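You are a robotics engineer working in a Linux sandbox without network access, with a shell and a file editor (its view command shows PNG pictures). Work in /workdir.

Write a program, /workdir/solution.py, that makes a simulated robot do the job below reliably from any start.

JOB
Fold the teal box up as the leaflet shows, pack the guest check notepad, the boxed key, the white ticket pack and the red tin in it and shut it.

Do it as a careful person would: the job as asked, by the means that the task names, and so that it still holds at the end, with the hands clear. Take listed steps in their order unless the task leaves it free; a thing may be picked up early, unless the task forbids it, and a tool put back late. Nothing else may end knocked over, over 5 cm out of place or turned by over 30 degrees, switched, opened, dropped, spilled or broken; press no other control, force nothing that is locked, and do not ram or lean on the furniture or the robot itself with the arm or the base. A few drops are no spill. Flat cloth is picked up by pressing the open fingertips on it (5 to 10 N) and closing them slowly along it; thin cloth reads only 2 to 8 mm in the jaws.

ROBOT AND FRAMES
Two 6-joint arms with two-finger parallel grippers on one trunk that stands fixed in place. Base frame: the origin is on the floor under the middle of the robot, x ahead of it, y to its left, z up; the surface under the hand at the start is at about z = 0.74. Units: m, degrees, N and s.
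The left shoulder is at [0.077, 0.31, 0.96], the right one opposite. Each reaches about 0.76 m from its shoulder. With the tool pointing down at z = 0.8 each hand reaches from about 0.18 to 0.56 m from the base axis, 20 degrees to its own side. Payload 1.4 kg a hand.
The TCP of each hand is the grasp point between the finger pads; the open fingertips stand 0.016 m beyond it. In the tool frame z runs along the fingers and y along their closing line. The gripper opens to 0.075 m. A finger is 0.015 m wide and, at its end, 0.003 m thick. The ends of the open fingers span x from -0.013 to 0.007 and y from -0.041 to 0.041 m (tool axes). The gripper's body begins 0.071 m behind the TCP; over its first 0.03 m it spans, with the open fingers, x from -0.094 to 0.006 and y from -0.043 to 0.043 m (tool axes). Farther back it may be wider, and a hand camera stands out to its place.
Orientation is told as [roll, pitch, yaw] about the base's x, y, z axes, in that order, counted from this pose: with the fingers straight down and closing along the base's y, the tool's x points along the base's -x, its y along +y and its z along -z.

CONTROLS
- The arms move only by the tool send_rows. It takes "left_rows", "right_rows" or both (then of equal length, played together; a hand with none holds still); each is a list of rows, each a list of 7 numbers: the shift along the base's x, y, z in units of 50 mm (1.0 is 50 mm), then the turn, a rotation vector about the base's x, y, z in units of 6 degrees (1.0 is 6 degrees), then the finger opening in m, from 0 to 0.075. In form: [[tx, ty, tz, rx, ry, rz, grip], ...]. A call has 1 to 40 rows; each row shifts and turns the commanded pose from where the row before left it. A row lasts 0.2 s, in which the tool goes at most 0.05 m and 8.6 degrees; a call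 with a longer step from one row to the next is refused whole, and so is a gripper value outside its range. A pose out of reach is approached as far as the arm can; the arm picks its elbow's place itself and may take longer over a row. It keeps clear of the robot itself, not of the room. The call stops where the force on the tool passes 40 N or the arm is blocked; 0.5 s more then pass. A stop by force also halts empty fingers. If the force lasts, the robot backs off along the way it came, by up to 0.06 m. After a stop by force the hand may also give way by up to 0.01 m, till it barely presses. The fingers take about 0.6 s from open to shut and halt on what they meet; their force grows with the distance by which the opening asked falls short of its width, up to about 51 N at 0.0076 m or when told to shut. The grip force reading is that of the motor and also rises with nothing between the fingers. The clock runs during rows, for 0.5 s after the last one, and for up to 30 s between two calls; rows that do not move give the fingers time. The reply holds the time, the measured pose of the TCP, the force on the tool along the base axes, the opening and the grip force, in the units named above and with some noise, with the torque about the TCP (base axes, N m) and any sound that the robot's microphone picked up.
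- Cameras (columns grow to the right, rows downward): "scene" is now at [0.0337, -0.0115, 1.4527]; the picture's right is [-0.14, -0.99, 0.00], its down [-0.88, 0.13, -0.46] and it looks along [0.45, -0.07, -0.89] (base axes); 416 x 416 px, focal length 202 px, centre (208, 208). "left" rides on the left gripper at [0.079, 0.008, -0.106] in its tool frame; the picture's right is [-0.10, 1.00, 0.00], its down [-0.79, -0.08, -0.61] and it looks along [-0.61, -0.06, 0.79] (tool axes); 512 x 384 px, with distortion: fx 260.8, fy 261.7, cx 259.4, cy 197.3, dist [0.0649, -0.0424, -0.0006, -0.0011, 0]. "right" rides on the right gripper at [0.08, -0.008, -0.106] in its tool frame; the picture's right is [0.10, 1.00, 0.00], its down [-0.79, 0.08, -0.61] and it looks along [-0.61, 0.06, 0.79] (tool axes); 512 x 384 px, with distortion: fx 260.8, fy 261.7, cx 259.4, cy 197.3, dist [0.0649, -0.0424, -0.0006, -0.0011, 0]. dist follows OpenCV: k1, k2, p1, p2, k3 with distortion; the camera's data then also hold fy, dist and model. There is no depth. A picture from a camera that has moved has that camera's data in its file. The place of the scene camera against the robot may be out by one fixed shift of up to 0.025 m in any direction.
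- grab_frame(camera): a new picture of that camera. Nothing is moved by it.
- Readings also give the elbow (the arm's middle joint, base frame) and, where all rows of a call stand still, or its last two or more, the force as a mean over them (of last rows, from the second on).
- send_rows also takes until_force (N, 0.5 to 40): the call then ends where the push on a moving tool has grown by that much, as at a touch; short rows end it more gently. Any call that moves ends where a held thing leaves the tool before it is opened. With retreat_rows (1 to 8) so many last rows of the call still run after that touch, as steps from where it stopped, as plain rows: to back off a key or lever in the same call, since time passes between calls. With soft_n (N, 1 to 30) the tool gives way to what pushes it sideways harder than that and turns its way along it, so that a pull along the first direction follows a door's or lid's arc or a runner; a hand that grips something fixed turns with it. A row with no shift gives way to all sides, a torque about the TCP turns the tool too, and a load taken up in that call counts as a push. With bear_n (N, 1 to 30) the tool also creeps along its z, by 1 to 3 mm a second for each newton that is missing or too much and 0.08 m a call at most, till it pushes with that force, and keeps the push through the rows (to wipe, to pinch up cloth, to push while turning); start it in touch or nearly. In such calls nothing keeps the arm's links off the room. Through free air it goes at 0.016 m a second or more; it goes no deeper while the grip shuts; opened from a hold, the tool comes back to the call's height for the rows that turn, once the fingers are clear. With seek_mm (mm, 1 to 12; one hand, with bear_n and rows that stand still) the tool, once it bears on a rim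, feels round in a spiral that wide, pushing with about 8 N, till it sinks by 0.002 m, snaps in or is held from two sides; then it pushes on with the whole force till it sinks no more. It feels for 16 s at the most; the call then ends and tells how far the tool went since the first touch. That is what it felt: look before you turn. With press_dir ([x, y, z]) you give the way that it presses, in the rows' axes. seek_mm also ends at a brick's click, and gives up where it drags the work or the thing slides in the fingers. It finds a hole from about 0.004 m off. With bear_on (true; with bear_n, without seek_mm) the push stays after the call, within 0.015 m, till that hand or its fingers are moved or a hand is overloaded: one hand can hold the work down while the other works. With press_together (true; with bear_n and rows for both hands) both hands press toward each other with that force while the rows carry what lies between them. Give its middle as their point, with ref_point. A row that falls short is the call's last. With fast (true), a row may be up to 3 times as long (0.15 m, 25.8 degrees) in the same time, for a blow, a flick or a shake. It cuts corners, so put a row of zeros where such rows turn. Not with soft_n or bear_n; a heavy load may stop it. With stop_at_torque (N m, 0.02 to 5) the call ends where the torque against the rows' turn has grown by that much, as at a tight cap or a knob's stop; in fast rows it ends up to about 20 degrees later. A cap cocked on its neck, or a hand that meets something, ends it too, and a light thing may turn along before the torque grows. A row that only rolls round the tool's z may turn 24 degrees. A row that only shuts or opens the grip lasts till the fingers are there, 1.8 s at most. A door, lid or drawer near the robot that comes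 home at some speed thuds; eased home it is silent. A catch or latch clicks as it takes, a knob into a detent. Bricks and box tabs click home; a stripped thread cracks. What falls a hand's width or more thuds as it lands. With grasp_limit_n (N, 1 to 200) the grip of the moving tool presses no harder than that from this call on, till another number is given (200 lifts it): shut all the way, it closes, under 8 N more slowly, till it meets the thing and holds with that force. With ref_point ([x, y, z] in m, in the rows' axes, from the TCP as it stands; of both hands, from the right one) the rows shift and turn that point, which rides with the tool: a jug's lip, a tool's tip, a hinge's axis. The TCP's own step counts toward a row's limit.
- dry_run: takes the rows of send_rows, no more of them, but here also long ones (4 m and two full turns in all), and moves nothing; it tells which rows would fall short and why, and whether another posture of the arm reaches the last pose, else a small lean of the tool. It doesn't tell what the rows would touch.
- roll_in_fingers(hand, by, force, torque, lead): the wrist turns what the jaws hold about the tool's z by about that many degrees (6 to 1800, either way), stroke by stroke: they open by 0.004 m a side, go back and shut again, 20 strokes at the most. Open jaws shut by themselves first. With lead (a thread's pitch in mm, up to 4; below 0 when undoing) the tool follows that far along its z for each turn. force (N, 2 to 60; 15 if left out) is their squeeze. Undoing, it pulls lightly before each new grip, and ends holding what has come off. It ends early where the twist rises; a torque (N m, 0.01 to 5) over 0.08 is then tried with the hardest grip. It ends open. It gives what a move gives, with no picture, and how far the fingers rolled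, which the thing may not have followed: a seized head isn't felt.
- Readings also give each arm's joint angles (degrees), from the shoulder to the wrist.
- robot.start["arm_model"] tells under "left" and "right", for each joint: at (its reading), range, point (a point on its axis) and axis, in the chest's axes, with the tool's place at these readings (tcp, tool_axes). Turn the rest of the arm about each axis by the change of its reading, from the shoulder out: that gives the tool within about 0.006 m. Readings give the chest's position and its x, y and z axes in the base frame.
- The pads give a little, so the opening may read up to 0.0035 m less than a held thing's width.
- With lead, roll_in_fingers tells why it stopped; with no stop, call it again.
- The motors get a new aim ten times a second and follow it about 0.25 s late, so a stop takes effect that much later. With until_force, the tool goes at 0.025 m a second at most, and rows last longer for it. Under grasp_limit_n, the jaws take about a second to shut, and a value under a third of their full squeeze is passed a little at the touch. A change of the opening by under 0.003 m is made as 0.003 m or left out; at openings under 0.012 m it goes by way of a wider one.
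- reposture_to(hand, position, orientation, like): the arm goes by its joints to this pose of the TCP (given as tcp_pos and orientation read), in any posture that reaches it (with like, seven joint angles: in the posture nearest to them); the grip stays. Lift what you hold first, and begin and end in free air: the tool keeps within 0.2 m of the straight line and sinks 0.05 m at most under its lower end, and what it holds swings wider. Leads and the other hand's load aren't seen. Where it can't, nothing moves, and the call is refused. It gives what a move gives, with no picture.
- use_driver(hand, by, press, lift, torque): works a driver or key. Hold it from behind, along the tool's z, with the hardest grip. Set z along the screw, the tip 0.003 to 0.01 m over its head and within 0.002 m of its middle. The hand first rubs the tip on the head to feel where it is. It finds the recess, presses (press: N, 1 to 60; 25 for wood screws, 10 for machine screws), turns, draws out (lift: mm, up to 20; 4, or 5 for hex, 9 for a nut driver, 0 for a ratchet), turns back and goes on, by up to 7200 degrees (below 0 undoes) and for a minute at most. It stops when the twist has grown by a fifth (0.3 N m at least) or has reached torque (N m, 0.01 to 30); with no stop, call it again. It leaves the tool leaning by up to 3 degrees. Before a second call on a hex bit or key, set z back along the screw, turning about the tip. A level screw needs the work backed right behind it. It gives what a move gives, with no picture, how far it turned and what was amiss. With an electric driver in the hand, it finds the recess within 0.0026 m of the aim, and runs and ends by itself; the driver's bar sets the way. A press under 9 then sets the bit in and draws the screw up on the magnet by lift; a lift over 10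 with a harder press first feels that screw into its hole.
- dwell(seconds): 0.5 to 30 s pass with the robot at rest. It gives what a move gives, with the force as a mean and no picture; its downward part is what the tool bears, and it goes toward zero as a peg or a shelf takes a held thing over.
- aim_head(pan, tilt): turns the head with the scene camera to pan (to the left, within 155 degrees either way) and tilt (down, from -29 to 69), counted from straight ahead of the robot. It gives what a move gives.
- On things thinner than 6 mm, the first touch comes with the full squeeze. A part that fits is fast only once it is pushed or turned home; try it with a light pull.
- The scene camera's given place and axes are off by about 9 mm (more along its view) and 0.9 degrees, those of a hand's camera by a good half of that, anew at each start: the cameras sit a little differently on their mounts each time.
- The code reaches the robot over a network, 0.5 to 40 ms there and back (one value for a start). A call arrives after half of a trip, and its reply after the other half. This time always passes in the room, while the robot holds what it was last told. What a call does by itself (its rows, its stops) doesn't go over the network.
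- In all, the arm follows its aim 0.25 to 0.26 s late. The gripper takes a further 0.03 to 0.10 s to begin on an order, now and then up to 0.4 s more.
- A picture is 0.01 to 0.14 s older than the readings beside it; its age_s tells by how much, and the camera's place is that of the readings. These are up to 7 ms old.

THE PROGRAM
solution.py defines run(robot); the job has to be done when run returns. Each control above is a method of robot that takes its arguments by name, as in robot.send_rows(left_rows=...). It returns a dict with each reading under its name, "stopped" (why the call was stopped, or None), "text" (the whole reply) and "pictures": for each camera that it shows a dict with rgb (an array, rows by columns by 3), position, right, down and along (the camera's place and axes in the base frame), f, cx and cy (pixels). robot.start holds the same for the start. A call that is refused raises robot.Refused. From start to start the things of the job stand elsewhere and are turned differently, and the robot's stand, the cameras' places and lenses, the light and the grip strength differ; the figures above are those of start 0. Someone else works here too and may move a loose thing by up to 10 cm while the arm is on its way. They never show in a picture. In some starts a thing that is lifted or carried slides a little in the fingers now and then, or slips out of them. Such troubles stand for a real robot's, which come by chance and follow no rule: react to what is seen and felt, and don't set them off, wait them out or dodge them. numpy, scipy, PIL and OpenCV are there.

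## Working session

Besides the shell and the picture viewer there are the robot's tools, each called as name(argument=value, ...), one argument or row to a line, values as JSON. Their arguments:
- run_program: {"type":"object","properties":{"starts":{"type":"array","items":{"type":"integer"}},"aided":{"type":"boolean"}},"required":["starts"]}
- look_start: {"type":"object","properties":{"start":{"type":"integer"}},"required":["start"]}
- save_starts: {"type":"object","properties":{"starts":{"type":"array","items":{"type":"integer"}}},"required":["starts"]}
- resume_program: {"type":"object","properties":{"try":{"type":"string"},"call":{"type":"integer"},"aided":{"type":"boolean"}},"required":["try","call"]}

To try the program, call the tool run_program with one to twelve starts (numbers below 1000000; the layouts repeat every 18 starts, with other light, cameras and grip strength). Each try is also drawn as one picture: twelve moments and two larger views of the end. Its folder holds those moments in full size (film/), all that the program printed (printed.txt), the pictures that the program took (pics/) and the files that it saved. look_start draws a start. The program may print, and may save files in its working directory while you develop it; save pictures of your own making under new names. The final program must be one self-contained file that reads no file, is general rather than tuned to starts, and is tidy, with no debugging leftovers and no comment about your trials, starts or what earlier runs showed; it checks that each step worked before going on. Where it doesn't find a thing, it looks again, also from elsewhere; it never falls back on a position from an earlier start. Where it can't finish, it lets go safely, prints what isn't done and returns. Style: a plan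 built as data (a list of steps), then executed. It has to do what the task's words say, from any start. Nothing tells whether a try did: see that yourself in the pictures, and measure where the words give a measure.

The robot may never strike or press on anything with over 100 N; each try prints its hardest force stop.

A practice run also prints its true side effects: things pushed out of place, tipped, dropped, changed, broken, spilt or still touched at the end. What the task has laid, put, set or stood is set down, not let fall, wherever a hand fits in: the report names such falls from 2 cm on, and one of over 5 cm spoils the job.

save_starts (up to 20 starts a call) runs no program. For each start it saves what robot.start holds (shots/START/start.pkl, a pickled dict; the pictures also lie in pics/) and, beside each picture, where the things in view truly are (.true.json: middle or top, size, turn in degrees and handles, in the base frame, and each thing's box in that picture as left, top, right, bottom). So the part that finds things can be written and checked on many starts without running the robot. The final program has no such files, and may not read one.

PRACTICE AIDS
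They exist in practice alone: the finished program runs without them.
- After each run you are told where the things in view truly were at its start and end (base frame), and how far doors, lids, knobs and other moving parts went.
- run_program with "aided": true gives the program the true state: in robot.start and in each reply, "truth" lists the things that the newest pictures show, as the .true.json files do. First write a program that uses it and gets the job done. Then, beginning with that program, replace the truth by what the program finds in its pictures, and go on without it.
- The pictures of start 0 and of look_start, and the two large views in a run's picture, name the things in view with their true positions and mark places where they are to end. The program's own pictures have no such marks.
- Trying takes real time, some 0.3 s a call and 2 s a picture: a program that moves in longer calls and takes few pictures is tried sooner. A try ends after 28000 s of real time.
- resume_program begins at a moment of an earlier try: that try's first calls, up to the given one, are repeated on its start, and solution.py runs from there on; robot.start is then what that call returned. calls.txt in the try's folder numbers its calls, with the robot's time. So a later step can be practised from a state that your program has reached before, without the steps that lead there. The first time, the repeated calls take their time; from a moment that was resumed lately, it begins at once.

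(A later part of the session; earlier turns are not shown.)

```bash
cd /workdir && cat src/pack.py
```

```text
# Where the things go: two on the floor of the box, the small ones on top of them.
SLOTS = {NOTEPAD: (0, .033, CARD), KEY: (0, -.025, CARD), TICKETS: (0, -.025, CARD + THICK), TIN: (0, .033, CARD + THICK)}


def top_points(name):
    length, width = SIZES[name]
    return block(np.linspace(-.5, .5, int(length / .01) + 2) * length, np.linspace(-.5, .5, 4) * width, (THICK,))


def inside(box, T):
    x, y, _ = apply(inv(box.T), T[:3, 3])
    return box.angles['front'] > 80 and abs(x) < HX and abs(y) < HY


def stowed(box, name, T):
    """Whether a thing lies in the tray and leaves room for the wings and the flap."""
    x, y, _ = apply(inv(box.T) @ T, top_points(name)).T
    return inside(box, T) and abs(x).max() < .092 and -.061 < y.min() and y.max() < HY + .004


def search(job, name, view, middle, span):
    """The best match for a thing, and its score: on the table near a point, or in the tray once it has been brought there."""
    table, mat, box = job.rig.table, job.mats[view.camera], job.box

    def in_tray(points):
        return (abs(apply(inv(box.T), points)[..., :2]) < (HX - .012, HY - .012)).all(-1) & (box.angles['front'] > 80)

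    def off_table(points):
        return 9 * ((table.inset(points) < -.005) | (points[..., 0] > .78) | in_tray(points)) + .4 * table.read(table.clutter, points)

    finds = [find_thing(view, mat, box, name, np.array([*middle[:2], TABLE]), span, off_table)]
    if name in job.brought:
        finds.append(find_thing(view, mat, box, name, box.T[:3, 3] + SLOTS[name][2] * EZ, HX, lambda points: 9 * ~in_tray(points) - .25))
    note('spot', job, name, view, finds)
    return max(finds, key=lambda find: find[1])


def spot(job, name, hand):
    """Looks for a thing from the hand over it. Notes where it is, and tells whether it was seen."""
    T, score = search(job, name, job.rig.look(hand), job.things[name][:3, 3], .12)
    if score > .7:
        job.things[name] = T
    return score > .7


def overviews(rig):
    """Pictures of the whole table: from the head, then from the hands."""
    for pan, tilt in HEAD_POSES:
        rig.aim_head(pan, tilt)
        yield rig.look('scene')
    for hand, y in (('left', .15), ('right', -.2)):
        for x, lean in ((.36, 0), (.46, 25)):
            rig.travel({hand: frame(leaning(hand, (x, y), lean, 0, 0), (x, y, 1.0))}, grip={hand: OPEN}, rest=2)
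            yield rig.look(hand)
        rig.park(hand)


def locate(job, name):
    """Finds a thing anywhere on the table, looking from one place after the other till it is sure."""
    job.rig.park(*HANDS)
    finds = []
    for view in overviews(job.rig):
        finds.append(search(job, name, view, (.48, -.08), .42))
        if finds[-1][1] > 1.05:
            break
    job.rig.park(*HANDS)
    job.rig.aim_head(*HEAD_POSES[0])
    T, score = max(finds, key=lambda find: find[1])
    if score < .8:
        raise Failed(f'the {name} was not found')
    job.things[name] = T


def grip_ways(name, hand):
    """The ways to take a thing across its width, in its own frame."""
    spare = max(SIZES[name][0] / 2 - .022, 0)
    for slant, along, spin in itertools.product(range(-30, 31, 10), {0, -spare / 2, spare / 2}, range(0, 360, 30 if name == TIN else 180)):
        G = tip_pose(rot(EZ, spin) @ rot(EY, -slant) @ DOWN, [along, 0, .002 + .007 * np.sin(np.radians(abs(slant)))])
        yield Way(slant, hand, [G, shifted(G, .06 * EZ)], abs(slant) / 5 + 200 * abs(along))


def drag_ways(job, name, shift):
    """The ways to hook the shut fingers over a thing's far edge and draw it along."""
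    start, points = job.things[name], around(job, name)
    half = SIZES[name][0] / 2 if name == TIN else np.min(np.array(SIZES[name]) / 2 / (abs(unit(shift) @ start[:3, :2]) + 1e-6))
    for hand, beyond, lean, spin in itertools.product(HANDS, (.014, .007, .002), (10, 30, 42, 49, 55), (90, -90, 60, -60, 0)):
        point = start[:3, 3] - unit(shift) * (half + beyond) + (THICK - .6 * beyond) * EZ
        T = tip_pose(leaning(hand, point, lean, 0, spin), point)
        poses = [T, shifted(T, .04 * EZ), shifted(T, shift + beyond * unit(shift))]
        if job.rig.room(hand, np.array(poses), gap=0).min() > 0 and job.rig.table.inset(point) > .01:
            cost = lean / 15 - 600 * beyond + 4 * (abs(spin) == 60)
            yield Way(shift, hand, poses, cost, clear_of(points, [*poses, shifted(T, shift / 2)], 0), gap=0)


def around(job, name):
    """Points of the box and of the other things."""
    return np.vstack([rim_points(job.box, above=.008)] + [apply(T, top_points(n)) for n, T in job.things.items() if n != name])


def taken_ground(job, name, outlines=()):
    """How far each place on the table is from the box, from the other things and from these outlines."""
    others = [footprint(n, T) for n, T in job.things.items() if n != name]
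    return job.rig.table.distance([*job.outlines_at([job.box.T]), *others, *outlines])


def open_spots(job, name, margin, outlines=(), fineness=1):
    """Places on the table for a thing that keep off the box, off the other things and off these outlines."""
    table, step = job.rig.table, .025 / fineness
    spots = np.array([level(x, y, yaw) for x in np.arange(table.front + .04, .645 - step, step)
                      for y in np.arange(-.16, table.left - .03, step) for yaw in range(0, 360, 30 // fineness)])
    points = apply_all(spots, top_points(name))
    free = table.read(taken_ground(job, name, outlines), points).min(1) > margin
    return spots[free & (table.inset(points).min(1) > .015) & (table.clearance(points).min(1) > .02)]


def off_lid(job, place, way):
    """By how many millimetres more than it must the hand keeps off the raised lid on its way down to a thing."""
    return clear_of(raised_lid(job.box), [shifted(place @ way.poses[0], z * EZ) for z in (0, .03, .06)], OPEN) - 10


def brushing(way):
    """By how many millimetres the fingers may push a wall of the box aside. Slanted back, they would come to rest on its rim."""
    return min(way.how / 2 + 9, 4)


def holds(job, name, start):
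    """The ways to take a thing at a place, each with its merit."""
    points, in_box = around(job, name), inside(job.box, start)
    for way in (way for hand in HANDS for way in grip_ways(name, hand)):
        merit = job.merit(way, start[None])[0]
        if merit > -50:
            room = min(clear_of(points, start @ way.poses, opening(job, name)) + brushing(way) * in_box, off_lid(job, start, way))
            if room > 0:
                yield way, min(merit, room + 5)


def fits(job, name, way, goal):
    """Whether the hand has room to set a thing down at a goal."""
    poses = [shifted(goal @ way.poses[0], z * EZ) for z in (0, .03, .06)]
    return clear_of(around(job, name), poses, SIZES[name][1] + .006) + brushing(way) > 0 and off_lid(job, goal, way) > 0


def plan_carry(job, name, goals, worths):
    """The best way to carry a thing to one of the goals, and that goal; or None."""
    options = []
    for way, first in holds(job, name, job.things[name]) if len(goals) else ():
        merits = np.minimum(job.merit(way, goals), first) + worths
        options += [(merits[k], way, goals[k]) for k in np.argsort(-merits)[:6] if merits[k] > -50]
    for merit, way, goal in sorted(options, key=lambda option: -option[0]):
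        if fits(job, name, way, goal):
            note('carry', job, name, merit, way, goal)
            return way, goal


def opening(job, name):
    """How wide the fingers open round a thing: in the box there is little room beside it."""
    return min(SIZES[name][1] + (.01 if inside(job.box, job.things[name]) else .024), OPEN)


def fly(job, hand, T, load=np.zeros((1, 3)), **options):
    """Takes a hand to a pose, as low as the box lets it. The load, as points in the tool frame, dips where the wrist tilts on the way."""
    rims = rim_points(job.box)
    track = np.array(job.rig.route(hand, T, TABLE + .07))[:, :2, 3]
    near = np.linalg.norm(rims[:, None, :2] - track, axis=2).min(1) < .13
    top = rims[near, 2].max(initial=TABLE + .025)
    dip = -(np.array(job.rig.route(hand, T, top + .09))[:, 2, :3] @ load.T).min()
    job.rig.travel({hand: T}, height=top + max(dip + .03, .05), rest=2, **options)


def approach(job, name, hand, T, gap):
    """Brings the hand over a thing and looks again. Gives how the thing lies against where it was thought to lie, or None
    if it has gone. Where the head has twice seen it and the hand twice has not, the head is believed."""
    rig, before = job.rig, job.things[name]
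    rig.park(*(other for other in HANDS if other != hand))
    fly(job, hand, T, grip={hand: gap})
    if not spot(job, name, hand):
        again = np.linalg.norm(job.missed.get(name, np.inf) - before[:3, 3]) < .015
        job.missed[name] = before[:3, 3]
        return (np.zeros(3), 0) if again else None
    change, job.things[name] = inv(before) @ job.things[name], before
    turn = 0 if name == TIN else (yaw_of(change) + 90) % 180 - 90
    if np.linalg.norm(change[:2, 3]) < .04 and abs(turn) < 15:
        return change[:3, 3], turn


def lower(job, hand, T, beyond):
    job.rig.move({hand: [shifted(T, .015 * EZ)]}, step=.025)
    job.rig.move({hand: [shifted(T, -beyond * EZ)]}, step=.006, rest=2)


def off_centre(job, name, way):
    """By how much the hand's last picture shows a held thing to sit ahead of where it should, along its length, beyond all doubt.
    The more the hand slants, the less the picture tells."""
    held = job.rig.pose(way.hand) @ inv(way.poses[0])
    T, score = find_thing(job.views[-1], job.mats[way.hand], job.box, name, held[:3, 3], .025, lambda points: 0)
    along, doubt = apply(inv(held), T[:3, 3])[0], .006 + .0004 * abs(way.how)
    note('held', job, name, round(along, 3), round(score, 2))
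    return np.clip(along - np.clip(along, -doubt, doubt), -.012, .012) * (score > .6)


def set_down(job, name, way, goal):
    rig, hand, load = job.rig, way.hand, footprint(name, inv(way.poses[0]))
    fly(job, hand, goal @ way.poses[1], load)
    if inside(job.box, goal):
        job.brought.add(name)
        slot = inv(job.box.T) @ goal
        job.observe(hand)
        goal = job.box.T @ slot
        if name == KEY:
            way = Way(way.how, hand, frame(None, -off_centre(job, name, way) * EX) @ way.poses)
        if rig.room(hand, goal @ way.poses).min() < 0:
            raise Failed('the box is no longer within reach')
        fly(job, hand, goal @ way.poses[1], load)
    if rig.gap(hand) < SIZES[name][1] - .006:
        return False
    T = goal @ way.poses[0]
    lower(job, hand, T, .006)
    rig.move({}, grip={hand: min(rig.gap(hand) + .009, OPEN)}, rest=1)
    job.things[name] = goal
    rig.move({hand: [shifted(T, z * EZ) for z in (.02, .09)]}, step=.03, rest=2)
    return spot(job, name, hand) and (stowed(job.box, name, job.things[name]) or not inside(job.box, goal))


def carry(job, name, way, goal):
    """Picks a thing up and sets it down at the goal. Tells whether it is known where the thing lies afterwards."""
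    rig, hand, width = job.rig, way.hand, SIZES[name][1]
    seen = approach(job, name, hand, job.things[name] @ way.poses[1], opening(job, name))
    if seen is None:
        return False
    (shift, turn), ahead = seen, unit(way.poses[0][:3, 0] * (1, 1, 0))
    doubtful = np.clip(np.dot(shift, ahead), *np.array([-.001, .001]) * abs(way.how))
    start = job.things[name] = job.things[name] @ frame(rot(EZ, turn), shift - doubtful * ahead)
    T = start @ way.poses[0]
    rig.move({hand: [shifted(T, .05 * EZ)]})
    lower(job, hand, T, .002)
    rig.move({}, grip={hand: 0}, grasp_limit_n=25, rest=2)
    if abs(rig.gap(hand) - width + .001) > .005:
        rig.move({}, grip={hand: opening(job, name)}, rest=1)
        return False
    try:
        return set_down(job, name, way, goal)
    except Failed:
        if abs(rig.gap(hand) - width + .001) < .005:
            set_down(job, name, way, start)
        raise


def plan_drag(job, name):
    """The way to draw a thing to where it is best gripped, or None."""
    table, start = job.rig.table, job.things[name]
    goals = np.array([shifted(start, [*polar(far, bearing), 0]) for far in (.04, .07, .11, .15) for bearing in range(0, 360, 15)])
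    swept = np.array([apply_all(start + share * (goals - start), top_points(name)) for share in np.linspace(0, 1, 6)])
    room = np.min([table.read(taken_ground(job, name), swept), table.clearance(swept), table.inset(swept) - .01], 0).min(2)
    off_box = table.read(table.distance(job.outlines_at([job.box.T])), swept[-1]).min(1)
    worths = np.max([job.merit(way, goals) for hand in HANDS for way in grip_ways(name, hand)], 0) + 300 * np.minimum(room[-1], .025)
    worths += 100 * np.minimum(off_box, .06) - 20 * np.linalg.norm((goals - start)[:, :2, 3], axis=1)
    free = np.flatnonzero((room.min(0) >= np.minimum(room[0], .012)) & (room[-1] > .012) & (worths > -50))
    options = [(job.merit(way)[0] + worths[k], way, k) for k in free[np.argsort(-worths[free])[:24]]
               for way in drag_ways(job, name, (goals[k] - start)[:3, 3])]
    gripped = functools.lru_cache(None)(lambda k: any(merit > 0 for _, merit in holds(job, name, goals[k])))
    return next((way for merit, way, k in sorted(options, key=lambda option: -option[0]) if merit > -50 and gripped(k)), None)


def drag(job, name):
    """Draws a thing that no hand can grip to where one can. Each time that it stays behind, the fingers reach farther over it."""
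    rig, start, way = job.rig, job.things[name], plan_drag(job, name)
    note('choose', job, f'the {name}', way)
    if way is None:
        raise Failed(f'no hand gets at the {name}')
    hand, ahead = way.hand, unit(way.how)
    seen = approach(job, name, hand, way.poses[1], .03)
    if seen is not None:
        in_vain = sum(np.linalg.norm((before - start)[:3, 3]) < .015 for before in job.dragged)
        job.dragged.append(start)
        T = shifted(way.poses[0], start[:3, :3] @ seen[0] / 2 - min(.005 * in_vain, .02) * ahead)
        rig.move({hand: [shifted(T, .02 * EZ)]}, grip={hand: 0}, grasp_limit_n=25, rest=1)
        rig.make_up(hand, shifted(T, .02 * EZ))
        rig.move({hand: [shifted(rig.target(hand), -.024 * EZ)]}, step=.006, rest=2)
        path = [loaded(hand, P, 2 * ahead - 5 * EZ) for P in np.linspace(T, shifted(way.poses[2], .01 * ahead), 6)]
        if rig.move({hand: path[:1]}, step=.008, rest=1):
            rig.move({hand: path[1:]}, step=.007, rest=2)
        rig.move({hand: [shifted(rig.pose(hand), z * EZ - .004 * ahead) for z in (.005, .07)]})
    return False


def shift_thing(job, name, plan):
    """Carries a thing as planned, or with no plan draws it nearer; then makes sure where it is."""
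    if not (carry(job, name, *plan) if plan else drag(job, name)):
        locate(job, name)
        job.observe()


def plan_aside(job, name, outlines):
    """How to carry a thing off these outlines: to a roomy place if there is one, else to a tight one; or None."""
    table = job.rig.table
    for margin, fineness in ((.018, 1), (.018, 2), (.008, 2)):
        spots = open_spots(job, name, margin, outlines, fineness)
        effort = 10 * np.linalg.norm((spots - job.things[name])[:, :2, 3], axis=1) + 50 * np.maximum(spots[:, 0, 3] - .46, 0)
        plan = plan_carry(job, name, spots, 60 * np.minimum(table.read(table.distance(outlines), spots[:, :3, 3]), .12) - effort)
        if plan:
            return plan


def make_way(job, name, outlines):
    """Sets aside another thing that takes up the only place for this one."""
    for other in job.loose_things().keys() - {name}:
        plan = plan_aside(job.without(other), name, outlines)
        wanted = plan and [*outlines, footprint(name, plan[1], .014)]
        if plan and plan_aside(job, other, wanted):
            return clear_away(job, wanted, [other])


def clear_away(job, outlines, names=tuple(SLOTS)):
    """Sets aside those of these things that lie on any of the outlines or too near it."""
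    table = job.rig.table
    swept = table.distance(outlines)

    def in_the_way(name):
        return name in job.loose_things() and table.read(swept, apply(job.things[name], top_points(name))).min() < .004

    for name in filter(in_the_way, names):
        locate(job, name)
        for _ in range(4):
            if in_the_way(name):
                plan = plan_aside(job, name, outlines)
                if plan is None:
                    make_way(job, name, outlines)
                shift_thing(job, name, plan or plan_aside(job, name, outlines))
        job.rig.park(*HANDS)
        job.observe()


def clear_lane(job, name):
    """Sets aside what lies between a thing and the middle of the table between the arms."""
    start = job.things[name]
    lane = [footprint(name, shifted(start, share * ((.38, .08, TABLE) - start[:3, 3])), .025) for share in np.linspace(0, 1, 9)]
    clear_away(job, lane, [other for other in SLOTS if other != name])


def slots(box, name):
    return np.array([box.T @ frame(rot(EZ, turn), SLOTS[name]) for turn in range(0, 360, 30 if name == TIN else 180)])


def pack_ways(box, name):
    return [Way(way, 'right', slot @ way.poses, way.cost) for slot in slots(box, name) for way in grip_ways(name, 'right')]


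def easy_ways(box):
    return [way for way in pack_ways(box, KEY) if way.cost < 3]


def lay_ready(job):
    """Lays the box where it can be both packed and shut."""
    arrange(job, easy_ways(job.box), shut_ways(job.box), brace_ways(job.box), aside=40)


def slide_aside(job, _):
    arrange(job, easy_ways(job.box), aside=200)


def relay_spots(job, name):
    """Places between the arms, and how well the right hand gets a thing from each of them into the box."""
    spots = open_spots(job, name, .035)
    spots = spots[spots[:, 1, 3] < .13]
    apart = np.linalg.norm(spots[:, None, :2, 3] - rim_points(job.box, above=.03)[:, :2], axis=2).min(1)
    goals, onward = slots(job.box, name), np.full(len(spots), -199.0)
    for way in sorted(grip_ways(name, 'right'), key=lambda way: way.cost):
        if any(fits(job, name, way, goal) for goal in goals[job.merit(way, goals) > -5]):
            merits = job.merit(way, spots)
            for k in np.flatnonzero((merits > np.maximum(onward + 2, -50)) & (apart < .22)):
                merits[k] -= 100 * (off_lid(job, spots[k], way) < 8)
            onward = np.where(merits > onward + 2, merits, onward)
    for T in job.relayed.get(name, ()):
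        onward -= 15 * (np.linalg.norm((spots - T)[:, :3, 3], axis=1) < .03)
    return spots, onward + 100 * np.minimum(apart, .15)


def plan_packing(job, name):
    """Straight into the box, or else to a place between the arms: rather not to one from where it did not get on before."""
    plan = plan_carry(job, name, slots(job.box, name), 0)
    if plan is None:
        job.relayed.setdefault(name, []).append(job.things[name])
    return plan or plan_carry(job, name, *relay_spots(job, name))


def pack(job, name):
    """Puts a thing in the box, by way of a place between the arms if the hand that reaches it does not reach the box.
    If the box or another thing is in the way, it is moved aside. A thing that lies awry in the box is set right if the fingers
    fit beside it."""
    job.rig.park(*HANDS)
    job.observe()
    arrange(job, easy_ways(job.box))
    locate(job, name)
    for tries_left in range(8, 0, -1):
        if stowed(job.box, name, job.things[name]):
            return
        plan = plan_packing(job, name)
        if inside(job.box, job.things[name]) and (plan is None or tries_left == 1):
            return
        for make_room in (slide_aside, clear_lane):
            if plan is None and (any(holds(job, name, job.things[name])) or plan_drag(job, name) is None):
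                make_room(job, name)
                plan = plan_packing(job, name)
        shift_thing(job, name, plan)
    raise Failed(f'the {name} did not get into the box')
```

```bash
cd /workdir && sed -n 196,330p runs/102_start3007/dev.txt | cut -c1-220; ls runs/102_start3007 runs/102_start3007/pics | tail -60; sed -n 585,625p runs/102_start3007/calls.txt | cut -c1-200
```

```text
#568 STEP 12 lay the box ready t=970
#568 STEP 13 pack the guest check notepad t=970
#570   see (0.378,-0.398,15) shares [0.7]  
#571   spot guest check notepad scene (0.364,0.090,94) 1.55 
#571  carry guest check notepad right 10 cost 2.0 room 99 merit 8.8 (0.364,0.090,94) -> (0.369,-0.366,15)
#573   spot guest check notepad right (0.360,0.093,94) 1.54 
#580   see right (0.377,-0.396,15) shares [0.56]  
#586   spot guest check notepad right (0.478,-0.231,22) 0.30 (0.371,-0.365,16) 1.53 
#586 STEP 14 pack the boxed key t=999
#588   see (0.377,-0.397,15) shares [0.69]  
#589   spot boxed key scene (0.496,0.138,2) 1.66 
#589  carry boxed key left 10 cost 2.0 room 99 merit 37.0 (0.496,0.138,2) -> (0.315,0.015,0)
#591   spot boxed key left (0.490,0.141,0) 1.35 
#601   spot boxed key left (0.314,0.019,0) 1.37 
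#601  carry boxed key right 0 cost 0.0 room 99 merit 12.0 (0.314,0.019,0) -> (0.384,-0.421,15)
#604   spot boxed key right (0.314,0.018,0) 1.53 
#611   see right (0.377,-0.396,15) shares [0.65]  
#611   held boxed key 0.04 0.7
#617   spot boxed key right (0.470,-0.398,16) 0.86 (0.440,-0.406,16) 1.31 
#619   spot boxed key scene (0.477,-0.425,-4) 1.15 (0.467,-0.423,176) 1.46 
#620   see (0.378,-0.398,15) shares [0.57]  
#620  carry boxed key right 0 cost 5.1 room 99 merit 5.7 (0.468,-0.424,176) -> (0.385,-0.422,-165)
#622   spot boxed key right (0.488,-0.385,20) 0.83 (0.468,-0.392,22) 1.05 
#624   spot boxed key scene (0.478,-0.427,-2) 0.50 (0.459,-0.425,-2) 1.42 
#625   see (0.378,-0.398,15) shares [0.55]  
#625 STEP 15 pack the white ticket pack t=1061
#626   see (0.378,-0.398,15) shares [0.53]  
#627   spot white ticket pack scene (0.499,0.046,116) 1.52 
#627  carry white ticket pack left 20 cost 4.0 room 99 merit 35.0 (0.499,0.046,116) -> (0.265,0.015,90)
#629   spot white ticket pack left (0.495,0.046,116) 1.37 
#639   spot white ticket pack left (0.260,0.013,90) 1.46 
#639  carry white ticket pack right 0 cost 0.0 room 99 merit 12.0 (0.260,0.013,90) -> (0.385,-0.422,15)
#642   spot white ticket pack right (0.262,0.019,90) 1.42 
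#649   see right (0.378,-0.396,15) shares [0.64]  
#655   spot white ticket pack right (0.337,-0.556,110) 0.27 (0.350,-0.433,14) 1.29 
#655 STEP 16 pack the red tin t=1115
#657   see (0.378,-0.398,15) shares [0.52]  
#658   spot red tin scene (0.292,0.111,-8) 1.48 
#658  carry red tin right 0 cost 0.0 room 99 merit 12.0 (0.292,0.111,-8) -> (0.370,-0.366,15)
#660   spot red tin right (0.294,0.111,-8) 1.67 
#667   see right (0.377,-0.396,15) shares [0.54]  
#673   spot red tin right (0.250,-0.489,-8) 0.20 (0.371,-0.366,-8) 1.31 
#673 STEP 17 shut the lid t=1142
#675   see (0.378,-0.397,15) shares [0.53]  
#675  choose the lid right front along 0.000 slant 15 flip -1 cost 3.0 room 99 merit 9.0
#678   see right (0.381,-0.400,15) shares [0.56]  
#679    front pushed [-55 126  20 131] lean 4.2 gap 75.0 0.5 F [-1 -1  2] 0.06 
#681   see right (0.379,-0.397,15) shares [0.62, 0.14, 0.16, 0.17, 0.14] [87, -88, -31, -23, -77] back:88>91 lid:57>56
#681  choose the back wall left  cost 0.3 room 99 merit 9.3
#684    front tuck [ 0. -2.] [0. 0.] [-50 123   5 128] lean 4.8 gap 54.9 0.1 F [0 1 1] 0.02 
#685    front tuck [ 0. -4.] [ 0. -1.] [-53 122   2 117] lean -5.3 gap 54.9 0.1 F [0 0 1] -0.01 
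#686    front tuck [-0. -1.] [ 0. -4.] [-54 118  -6 105] lean -15.2 gap 49.2 1.0 F [-1  0  1] -0.03 
#687    front tuck [-2. -1.] [ 0. -5.] [-54 116 -14 100] lean -21.2 gap 42.6 0.7 F [4 3 2] 0.00 
#688    front tuck [-3. -1.] [-1. -6.] [-55 114 -22  99] lean -25.0 gap 36.6 0.6 F [ 1 -1  2] -0.06 
#689    front tuck [-3.  0.] [-4. -6.] [-55 113 -22  98] lean -25.0 gap 36.6 1.1 F [1 1 2] -0.01 
#690    front tuck [ 5. -2.] [-7. -6.] [-56 103 -25  84] lean -31.4 gap 36.6 0.9 F [1 0 1] -0.05 
#691    front tuck [  8. -12.] [-3. -6.] [-55 102 -26  83] lean -32.1 gap 34.2 4.3 F [0 0 5] 0.09 
#692    front tuck [ 10. -19.] [ 4. -6.] [-56 100 -22  84] lean -25.8 gap 37.8 2.3 F [-2 -1 10] 0.28 
#693   ! stop ['follow', 'tuck', 'shut'] stopped in row 4 (right hand): the held thing left the tool; the commanded pose is now the measured one []
#695    front tuck [-4.  2.] [ 4. -6.] [-55 112 -25  95] lean -29.8 gap 34.5 0.7 F [0 0 2] 0.01 
#696    front tuck [-3.  3.] [ 1. -4.] [-56 112 -26  95] lean -29.6 gap 34.8 1.5 F [2 1 1] 0.04 
#697    front tuck [ 1. -3.] [-2. -2.] [-53 104 -25  85] lean -34.5 gap 33.9 2.3 F [-1  0  1] -0.02 
#698    front tuck [  6. -12.] [-1. -4.] [-53 102 -26  84] lean -34.2 gap 31.5 4.2 F [2 0 6] 0.08 
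#699    front tuck [  8. -20.] [ 4. -6.] [-53 101 -22  85] lean -26.5 gap 34.8 2.0 F [ 1 -1 11] 0.26 
#700    front tuck [-5.  4.] [ 4. -6.] [-53 109 -28  93] lean -32.7 gap 30.0 1.3 F [1 0 1] -0.00 
#701    front tuck [-3.  3.] [-0. -2.] [-55 111 -29  95] lean -32.7 gap 30.0 0.8 F [1 1 1] -0.02 
#702    front tuck [-0. -4.] [-3. -0.] [-51 105 -27  87] lean -37.0 gap 30.0 1.4 F [ 0 -1  1] -0.04 
#703   ! stop ['follow', 'tuck', 'shut'] stopped in row 4 (right hand): the held thing left the tool; the commanded pose is now the measured one []
#705    front tuck [  3. -14.] [-3. -4.] [-50 103 -26  86] lean -35.5 gap 29.4 1.2 F [-2 -2  6] 0.08 
#706    front tuck [ 2. -2.] [-0. -6.] [-46  80 -18  67] lean -24.2 gap 30.6 1.8 F [ 3 -1  3] 0.09 
#707    front left [-52  79  13  88] lean 8.3 gap 65.7 0.6 F [-1  0  5] 0.22 
#709    front lowered [-49  76  16  88] lean 10.7 gap 65.7 0.4 F [-2 -2 13] 0.53 
#715   see right (0.378,-0.399,17) shares [0.62, 0.18, 0.14, 0.11, 0.12, 0.36, 0.27] [68, -17, -37, -53, -91, 27, 22] back:84>82 lid:60>62 flap:53>68
#716 FAILED the lid did not stay shut
#717   see (0.380,-0.343,30) shares [0.31]  
#717   see (0.383,-0.349,37) shares [0.35]  
#717   see (0.383,-0.349,37) shares [0.35]  
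#717   see (0.383,-0.349,37) shares [0.34]  
#718   see (0.383,-0.351,37) shares [0.34]  
#718   see (0.383,-0.351,37) shares [0.34]  
#718   see (0.385,-0.354,37) shares [0.38]  
#718   see (0.386,-0.355,37) shares [0.38]  
#718  choose the lid right front along 0.000 slant 25 flip -1 cost 5.0 room 99 merit 7.0
#721   see right (0.386,-0.329,41) shares [0.35]  
#721   see right (0.386,-0.329,41) shares [0.35]  
#721   see right (0.387,-0.330,40) shares [0.34]  
#721   see right (0.387,-0.331,41) shares [0.25]  wing-:92>-1
#721 FAILED the box does not look as it should
#723   see (0.383,-0.351,37) shares [0.35]  
#723   see (0.383,-0.351,37) shares [0.35]  
#723   see (0.385,-0.354,37) shares [0.37]  
#723   see (0.386,-0.355,37) shares [0.37]  
#724   see (0.384,-0.352,37) shares [0.36]  
#724   see (0.384,-0.352,37) shares [0.36]  
#724   see (0.386,-0.354,37) shares [0.35]  
#724   see (0.386,-0.354,37) shares [0.35]  
#724  choose the lid right front along 0.000 slant 25 flip -1 cost 5.0 room 99 merit 7.0
#727   see right (0.385,-0.329,39) shares [0.33]  
#727   see right (0.385,-0.329,39) shares [0.33]  
#727   see right (0.388,-0.334,40) shares [0.31]  
#727   see right (0.386,-0.328,40) shares [0.34]  wing-:92>84
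#728    front pushed [-48 122  26 129] lean 5.6 gap 74.4 0.1 F [-2  0 -1] 0.03 
#730   see right (0.385,-0.379,29) shares [0.3, 0.28, 0.22, 0.19, 0.19] [4, 3, -9, -6, -41] back:88>51 lid:57>51
#730   see right (0.375,-0.397,16) shares [0.28, 0.4, 0.36, 0.44, 0.36] [3, 31, 33, 58, 26] back:88>49 lid:57>31
#730 FAILED the lid did not come up with the finger
#734   see (0.374,-0.402,16) shares [0.43, 0.33, 0.28, 0.4, 0.51, 0.43, 0.35] [54, 15, 0, 25, 45, 60, 39] back:49>50 lid:31>31 flap:68>67
#735   see (0.380,-0.403,18) shares [0.44, 0.36, 0.31, 0.39, 0.5, 0.44, 0.34] [59, 16, 8, 23, 40, 55, 38] back:49>48 lid:31>32 flap:68>69
#735  arrange shut (0.380,-0.403,18) worth 2.3 best 12.0 (0.375,-0.380,20) gain 9.5
#735  slide right side- along 0.000 slant -15 flip -1 cost 3.0 room 11 (0.380,-0.403,18) -> (0.375,-0.380,20)
#738   see right (0.375,-0.398,16) shares [0.43, 0.28, 0.29, 0.34, 0.36, 0.43, 0.37] [78, 6, 6, 18, 34, 78, 51] back:49>47 lid:31>36 flap:68>71
#745   see right (0.373,-0.382,20) shares [0.39]  
#745   see right (0.373,-0.382,20) shares [0.39]  
#745   see right (0.373,-0.382,20) shares [0.4]  
#745   see right (0.373,-0.382,20) shares [0.46]  wing-:92>78
#745  arrange shut (0.373,-0.382,20) worth 12.0 best 12.0 (0.375,-0.380,20) gain -0.0
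#745  choose the lid right front along 0.000 slant 15 flip -1 cost 3.0 room 99 merit 9.0
#748   see right (0.379,-0.393,21) shares [0.35]  
#748   see right (0.379,-0.393,21) shares [0.35]  
#748   see right (0.379,-0.393,21) shares [0.37]  
#748   see right (0.380,-0.393,21) shares [0.4]  
#749    front pushed [-59 130  16 136] lean 3.9 gap 75.0 0.0 F [-2  0  2] 0.15 
#751   see right (0.413,-0.445,32) shares [0.39, 0.12, 0.11, 0.15, 0.1] [21, -53, -36, -39, -89] back:88>93 lid:57>61
#751   see right (0.413,-0.457,25) shares [0.38, 0.24, 0.19, 0.24, 0.16] [21, -11, -17, -12, -57] back:88>95 lid:57>57
#751   see right (0.413,-0.457,25) shares [0.38, 0.24, 0.19, 0.24, 0.16] [21, -11, -17, -12, -57] back:88>95 lid:57>57
#751   see right (0.413,-0.456,25) shares [0.41]  back:88>95 lid:57>56 wing+:92>55
#751 FAILED the box does not look as it should
#751 STOPPED the box does not look as it should
#751 END t=1303 None
701_scene.json
701_scene.png
702_right.json
702_right.png
708_right.json
708_right.png
710_scene.json
710_scene.png
712_scene.json
712_scene.png
713_right.json
713_right.png
715_scene.json
715_scene.png
716_right.json
716_right.png
750_scene.json
750_scene.png
751_right.json
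751_right.png
753_scene.json
753_scene.png
754_scene.json
754_scene.png
756_scene.json
756_scene.png
757_right.json
757_right.png
759_scene.json
759_scene.png
760_scene.json
760_scene.png
762_scene.json
762_scene.png
763_right.json
763_right.png
765_scene.json
765_scene.png
766_right.json
766_right.png
770_scene.json
770_scene.png
771_scene.json
771_scene.png
773_scene.json
773_scene.png
774_right.json
774_right.png
780_scene.json
780_scene.png
781_right.json
781_right.png
783_scene.json
783_scene.png
784_right.json
784_right.png
786_scene.json
786_scene.png
787_right.json
787_right.png
585 998.7 s send_rows
586 998.7 s grab_frame
587 1001.5 s send_rows
588 1001.5 s grab_frame
589 1001.7 s grab_frame
590 1007.1 s send_rows
591 1007.1 s grab_frame
592 1008.0 s send_rows
593 1008.9 s send_rows
594 1010.4 s send_rows
595 1012.7 s send_rows
596 1015.4 s send_rows
597 1016.3 s send_rows
598 1018.0 s send_rows
599 1019.5 s send_rows
600 1021.2 s send_rows
601 1021.3 s grab_frame
602 1026.2 s send_rows
603 1031.7 s send_rows
604 1031.7 s grab_frame
605 1032.5 s send_rows
606 1033.4 s send_rows
607 1035.0 s send_rows
608 1037.3 s send_rows
609 1043.0 s send_rows
610 1043.0 s grab_frame
611 1043.0 s grab_frame
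612 1044.8 s send_rows
613 1045.7 s send_rows
614 1047.4 s send_rows
615 1048.5 s send_rows
616 1050.2 s send_rows
617 1050.2 s grab_frame
618 1053.1 s send_rows
619 1053.1 s grab_frame
620 1053.6 s grab_frame
621 1057.2 s send_rows
622 1057.2 s grab_frame
623 1060.9 s send_rows
624 1060.9 s grab_frame
625 1061.4 s grab_frame
```

```bash
cd /workdir && ls runs/102_start3007/pics | grep png | sed -n '/^63/p;/^64/p;/^65/p' | tr '\n' ' '; cat tmp/pics.py; grep -n "" src/plan.py | sed -n 1,200p
```

```text
636_left.png 639_right.png 645_scene.png 646_right.png 652_right.png 654_scene.png 655_scene.png 657_right.png 659_scene.png import sys,glob,cv2,numpy as np
sys.path.insert(0,'tmp')
from lib import sheet
run=sys.argv[1]; sc=float(sys.argv[2]); ims=[]
for a in sys.argv[3:]:
    f=glob.glob(f'runs/{run}/pics/{int(a):03d}_*.png')[0]
    im=cv2.imread(f)[:,:,::-1].copy(); im=cv2.resize(im,None,fx=sc,fy=sc,interpolation=cv2.INTER_AREA if sc<1 else cv2.INTER_CUBIC)
    cv2.putText(im,f.split('/')[-1][:-4],(3,14),0,.5,(255,0,255),2); ims.append(im)
sheet(ims,min(len(ims),max(1,int(1560//(512*sc)))))
1:
2:
3:def survey(job):
4:    """Calibrates on the flat box and maps the table."""
5:    job.box, views = calibrate(job.rig)
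6:    job.mats = {camera: mat_colour(views[camera], job.box) for camera in views}
7:    job.rig.table = Table(views['scene'][-1], job.mats['scene'], job.box, {})
8:
9:
10:def find_things(job):
11:    """Finds the things, and maps the table again without them."""
12:    rig = job.rig
13:    for name in SLOTS:
14:        locate(job, name)
15:    rig.park(*HANDS)
16:    rig.aim_head(*HEAD_POSES[0])
17:    rig.table = Table(rig.look('scene'), job.mats['scene'], job.box, job.things)
18:
19:
20:def let_go(job):
21:    """Opens the hands where they are, draws them back from the work and parks them."""
22:    rig = job.rig
23:    for hand in ('right', 'left'):
24:        if rig.pose(hand)[2, 3] < TABLE + .17:
25:            rig.move({hand: [rig.pose(hand)]}, grip={hand: min(rig.gap(hand) + .02, OPEN)}, rest=2)
26:            back = rig.pose(hand) @ frame(None, -.03 * EZ)
27:            rig.move({hand: [back, shifted(back, .04 * EZ)]}, step=.02)
28:        try:
29:            rig.park(hand)
30:        except Failed:
31:            rig.call('reposture_to', hand=hand, position=rig.park_pose(hand)[:3, 3].tolist(), orientation=[0, 0, 30 * SIDE[hand]])
32:            rig.aim[hand] = rig.read_pose(hand)
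33:
34:
35:PLAN = [('find the box', survey, ()),
36:        ('find the things', find_things, ()),
37:        ('fold up one side', fold_side, (1,)),
38:        ('turn the box so that its lid is on the left', turn_lid_left, ()),
39:        ('fold up the other side', fold_side, (2,)),
40:        ('loosen the inner wall', loosen_inner_wall, ()),
41:        ('turn in the ears', fold_ears, ()),
42:        ('fold up the front wall and roll the inner wall over the ears', fold_front, ()),
43:        ('fold up the first wing', fold_panel, ('wing-',)),
44:        ('fold up the second wing', fold_panel, ('wing+',)),
45:        ('fold up the flap', fold_panel, ('flap',)),
46:        ('fold up the back wall', fold_back, ()),
47:        ('lay the box ready', lay_ready, ()),
48:        *((f'pack the {name}', pack, (name,)) for name in SLOTS),
49:        ('shut the lid', shut, ())]
50:ATTEMPTS = 4
51:
52:
53:def carry_out(job, step, arguments):
54:    """Does a step. After a failure the hands let go, the box is looked at anew and the step is tried again."""
55:    for attempt in range(ATTEMPTS):
56:        try:
57:            if attempt:
58:                let_go(job)
59:            if attempt and job.mats:
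60:                job.observe()
61:            return step(job, *arguments)
62:        except (Failed, ValueError) as failure:
63:            note('failed', job, failure)
64:            if attempt == ATTEMPTS - 1:
65:                raise
66:            print(f'Trying again: {failure}.')
67:
68:
69:def run(robot):
70:    job = Job(robot)
71:    for k, (_, step, arguments) in enumerate(PLAN):
72:        try:
73:            carry_out(job, step, arguments)
74:        except Exception as failure:
75:            print(f'Stopped: {failure}. Not done: ' + '; '.join(what for what, _, _ in PLAN[k:]) + '.')
76:            with contextlib.suppress(Failed):
77:                let_go(job)
78:            return
79:    print('The box is folded, packed and shut.')
```

```bash
cd /workdir && python3 tmp/pics.py 102_start3007 1 639 646 652 654 657 659
```

```text
(no output)
```

View /workdir/tmp/a.png

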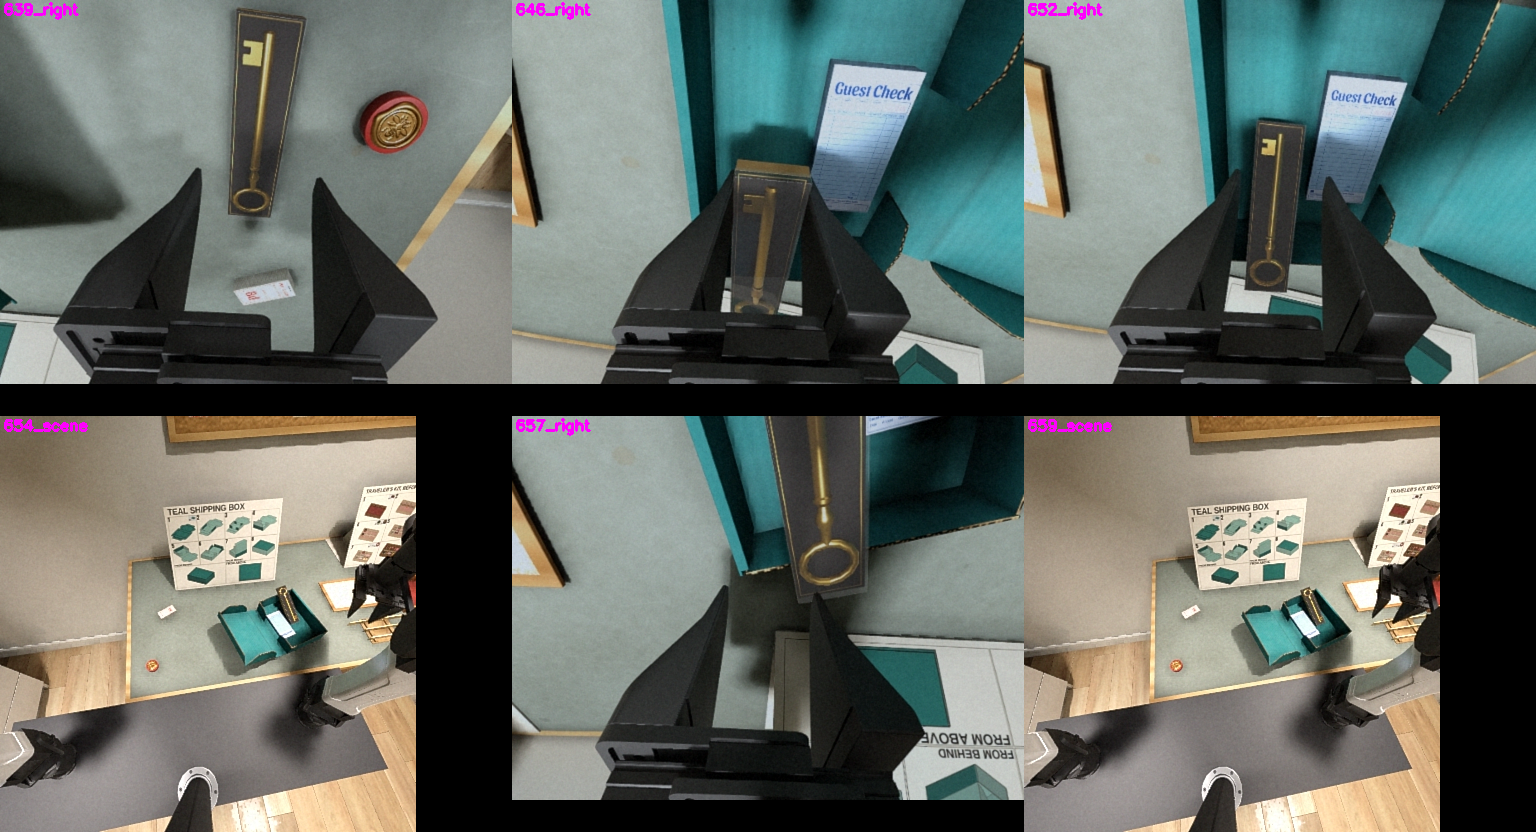

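```bash
cd /workdir && cat tmp/t5.py | head -60; cat tmp/t12.py; cat src/dev.py | head -120; ls runs/102_start3007 runs/102_start3007/film
```

```text
import sys,re,time; sys.path.insert(0,'tmp')
from lib import *
import numpy as np
G=load(*CORE,'dev.py'); globals().update(G)
np.set_printoptions(precision=3,suppress=True,linewidth=200)
def at(run,n):
    L=log(run); r=L[n-1]
    class R:
        start=r; Refused=KeyError
    job=Job(R()); 
    a=dict(r['after'])
    if not a['table']:
        a['table']=next(x['after']['table'] for x in L[n::-1] if x.get('after',{}).get('table'))
    restore(job,a); return job
if __name__=='__main__':
  for n in (618,621):
    job=at('097_start1042',n); name=TIN
    job.things[name]=level(*((.666,.077) if n==618 else (.667,.079)),-8)
    table, start = job.rig.table, job.things[name]
    box = table.distance([job.box.corners(n) for n in NAMES])
    taken = np.minimum(box, table.distance([footprint(n, T) for n, T in job.things.items() if n != name]))
    goals = np.array([shifted(start, [*polar(far, bearing), 0]) for far in (.04, .07, .11, .15) for bearing in range(0, 360, 15)])
    swept = np.array([apply_all(start + share * (goals - start), top_points(name)) for share in np.linspace(0, 1, 6)])
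    room = np.min([table.read(taken, swept), table.clearance(swept), table.inset(swept) - .01], 0).min(2)
    worths = np.max([job.merit(way, goals) for hand in HANDS for way in grip_ways(name, hand)], 0) + 300 * np.minimum(room[-1], .025)
    worths += 100 * np.minimum(table.read(box, swept[-1]).min(1), .06) - 20 * np.linalg.norm((goals - start)[:, :2, 3], axis=1)
    free = np.flatnonzero((room.min(0) >= np.minimum(room[0], .012)) & (room[-1] > .012))
    t=time.time()
    for i,k in enumerate(free[np.argsort(-worths[free])]):
        ways=list(drag_ways(job, name, (goals[k] - start)[:3, 3]))
        if ways or i<3: print(i,(goals[k]-start)[:2,3],round(worths[k],1),len(ways),max([round(job.merit(w)[0],1) for w in ways],default=None))
    print(time.time()-t)
from t5 import *
import glob,os
rows=[]
for d in sorted(glob.glob('runs/08[6-9]_*')+glob.glob('runs/09*')+glob.glob('runs/100*')):
    try: txt=open(d+'/dev.txt').read().splitlines()
    except: continue
    for i,l in enumerate(txt):
        m=re.match(r'#(\d+)\s+held boxed key (\S+) (\S+)',l)
        if not m: continue
        carry=next((x for x in txt[i::-1] if 'carry boxed key' in x),None)
        if not carry: continue
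        c=re.search(r'key (\w+) (-?\d+) cost (\S+).*-> \((.*)\)',carry)
        see=re.search(r'\(([^)]*)\)',txt[i-1])[1]; bx,by,byaw=map(float,see.split(','))
        sp=next((x for x in txt[i+1:i+3] if 'spot boxed key' in x),None)
        if not sp: continue
        f=re.findall(r'\(([^)]*)\) (\S+)',sp); k,sc=max(f,key=lambda a:float(a[1])); kx,ky,_=map(float,k.split(','))
        gyaw=float(c[4].split(',')[2]); sign=1 if np.cos(np.radians(gyaw-byaw))>0 else -1
        loc=apply(inv(level(bx,by,byaw)),[kx,ky,TABLE]); a,s=float(m[2]),float(m[3])
        corr=(a-np.clip(a,-.006,.006))*(s>.55)
        rows.append((int(c[2]),a,s,corr,sign*loc[0],loc[1],float(sc),os.path.basename(d),m[1],c[3]))
for r in sorted(rows): print('slant %3d est %5.0f sc %.2f corr %4.0f  final %4.0f y %4.0f  true held %4.0f  (%.2f) %s #%s %s'%(r[0],1000*r[1],r[2],1000*r[3],1000*r[4],1000*r[5],1000*(r[4]+r[3]),*r[6:]))


import pickle, time, traceback, sys, copy, base64
LOG, TRUE, STATE = [], {}, dict(step=0, shift=np.eye(4), grip={})
OUT = open('dev.txt', 'w')
np.set_printoptions(precision=3, suppress=True, linewidth=200)
TN = {'front': 'front wall', 'top': 'wall top', 'inner': 'inner wall', 'back': 'back wall', 'lid': 'lid', 'flap': 'lid flap'}
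for _n, _w in (('-', 'left'), ('+', 'right')):
    TN.update({'side' + _n: _w + ' side', 'wing' + _n: _w + ' lid wing', 'front ear' + _n: _w + ' front ear', 'back ear' + _n: _w + ' back ear'})
_call = Rig.call
LOOKING = True
JOB = None


def say(*a):
    print(f'#{len(LOG)}', *a, file=OUT, flush=True)


def snapshot():
    job = JOB
    if LOG and job:
        rig = job.rig
        LOG[-1]['after'] = dict(bases=dict(rig.bases), offsets=dict(rig.offsets), mounts=dict(rig.mounts), aim=copy.deepcopy(rig.aim), grip={**rig.grip, **STATE['grip']}, true=dict(TRUE),
                                box=job.box and (job.box.T, dict(job.box.angles)), doubts=job.doubts, mats=job.mats, things=dict(job.things), brought=set(job.brought),
                                table=rig.table and dict(vars(rig.table)), head=rig.head, step=STATE['step'], shift=STATE['shift'])


def restore(job, a):
    rig = job.rig
    rig.offsets, rig.mounts, rig.aim, rig.grip, rig.head = a['offsets'], a['mounts'], dict(a['aim']), dict(a['grip']), a['head']
    rig.bases = a.get('bases', rig.bases)
    job.box, job.doubts, job.mats, job.things = a['box'] and Box(*a['box']), a['doubts'], a['mats'], dict(a['things'])
    job.brought = set(a.get('brought', [n for n in job.things if n not in job.loose_things()]))
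    if a['table']:
        rig.table = Table.__new__(Table)
        vars(rig.table).update(a['table'])
        rig.table.cells = grid(frame(None, Table.CORNER), *(np.arange(n) * Table.CELL for n in Table.SHAPE))
    TRUE.update(a['true'])
    STATE.update(step=a['step'], shift=a['shift'])


def _logged(self, control, **kw):
    snapshot()
    try:
        r = _call(self, control, **kw)
    except Failed as e:
        say('  !! refused', str(e)[:250])
        raise
    for h in HANDS:
        if h + '_rows' in kw and control == 'send_rows':
            STATE['grip'][h] = kw[h + '_rows'][-1][6]
    rec = {k: v for k, v in r.items() if k not in ('pictures', 'truth', 'arm_model')}
    if control == 'grab_frame':
        for t in r.get('truth') or []:
            TRUE[t['name']] = t
        rec.update(pictures={kw['camera']: r['pictures'][kw['camera']]}, true=dict(TRUE))
    f, stack = sys._getframe(1), []
    while f and len(stack) < 8:
        stack.append(f.f_code.co_name)
        f = f.f_back
    rec.update(control=control, args=kw, bases=dict(self.bases), offsets=dict(self.offsets), mounts=dict(self.mounts), stack=stack)
    LOG.append(rec)
    if control == 'send_rows' and (r['stopped'] or 'out of reach' in r['text']):
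        say('  ! stop', [s for s in stack if s not in ('send', 'move', 'right')][:3], (r['stopped'] or '')[:110], [l[:150] for l in r['text'].split('\n') if 'reach' in l or 'meet' in l])
    if r.get('heard'):
        say('  heard', r['heard'])
    return r


Rig.call = _logged


def true_box():
    b = TRUE.get('teal box')
    return b and Box(frame(rot(EZ, b['yaw']), [*b['centre'][:2], TABLE]), {n: TRUE.get('teal box ' + t, {}).get('now', 0.0) for n, t in TN.items()})


def true_thing(name):
    t = TRUE.get(name)
    return t and frame(rot(EZ, t['yaw'] + 90 * (t['size'][1] > t['size'][0])), [*t['centre'][:2], t['centre'][2] - THICK / 2])


def where(T):
    return f'({T[0, 3]:.3f},{T[1, 3]:.3f},{yaw_of(T):.0f})'


def told(job, way):
    how = way.how.how if isinstance(way.how, Way) else way.how[0] if isinstance(way.how, tuple) else way.how
    text = f'{how.name} along {how.along:.3f} slant {how.slant} flip {how.flip}' if isinstance(how, Stance) else how if np.isscalar(how) else ''
    return f'{way.hand} {text} cost {way.cost:.1f} room {min(way.room, 99):.0f}'


def note(kind, job, *a):
    if kind == 'observe':
        cameras, fits, best = a
        box, t, text = fits[best][0], true_box(), ''
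        if t:
            e = untwist(inv(STATE['shift'] @ t.T) @ box.T) * [1000, 1000, 1000, 57.3, 57.3, 57.3]
            text = f'err {e[[0, 1, 5]].round().astype(int)} '
        loose = set().union(*job.doubts)
        text += ' '.join(f'{n}:{job.box.angles[n]:.0f}>{box.angles[n]:.0f}' + (f'/{t.angles[n]:.0f}' if t else '') for n in box.angles
                         if n in loose or abs((t or box).angles[n] - job.box.angles[n]) > 7)
        say('  see', *cameras, where(box.T), 'shares', [round(float(s), 2) for _, s in fits], [round(evidence(job.views, b)) for b, _ in fits] if len(fits) > 1 else '', text)
    elif kind == 'choose':
        say(' choose', a[0], a[1] and f'{told(job, a[1])} merit {job.merit(a[1])[0]:.1f}')
    elif kind == 'slide':
        say(' slide', told(job, a[0]), where(job.box.T), '->', where(a[1]))
    elif kind == 'arrange':
        now, worths, gains, places = a
        if not len(places):
            return say(' arrange: no places')
        say(' arrange', sys._getframe(2).f_code.co_name, where(job.box.T), f'worth {now[0]:.1f} best {worths.max():.1f}', where(places[gains.argmax()]), f'gain {gains.max():.1f}')
    elif kind == 'spot':
        name, view, finds = a
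        t = true_thing(name)
        say('  spot', name, view.camera, *(f'{where(T)} {s:.2f}' for T, s in finds), '' if t is None or STATE['shift'] is None else f'true {where(STATE["shift"] @ t)} z {t[2, 3]:.3f}')
    elif kind == 'carry':
        say(' carry', a[0], told(job, a[2]), f'merit {a[1]:.1f}', where(job.things[a[0]]), '->', where(a[3]))
    elif kind == 'nudge':
        say(' nudge', a[0], where(job.box.T))
runs/102_start3007:
calls.txt
dev.txt
film
film.png
log.pkl
pics
printed.txt
solution.py

runs/102_start3007/film:
00_0s.png
01_302s.png
02_615s.png
03_789s.png
04_974s.png
05_1054s.png
06_1118s.png
07_1220s.png
08_1254s.png
09_1272s.png
10_1288s.png
11_1303s.png
```

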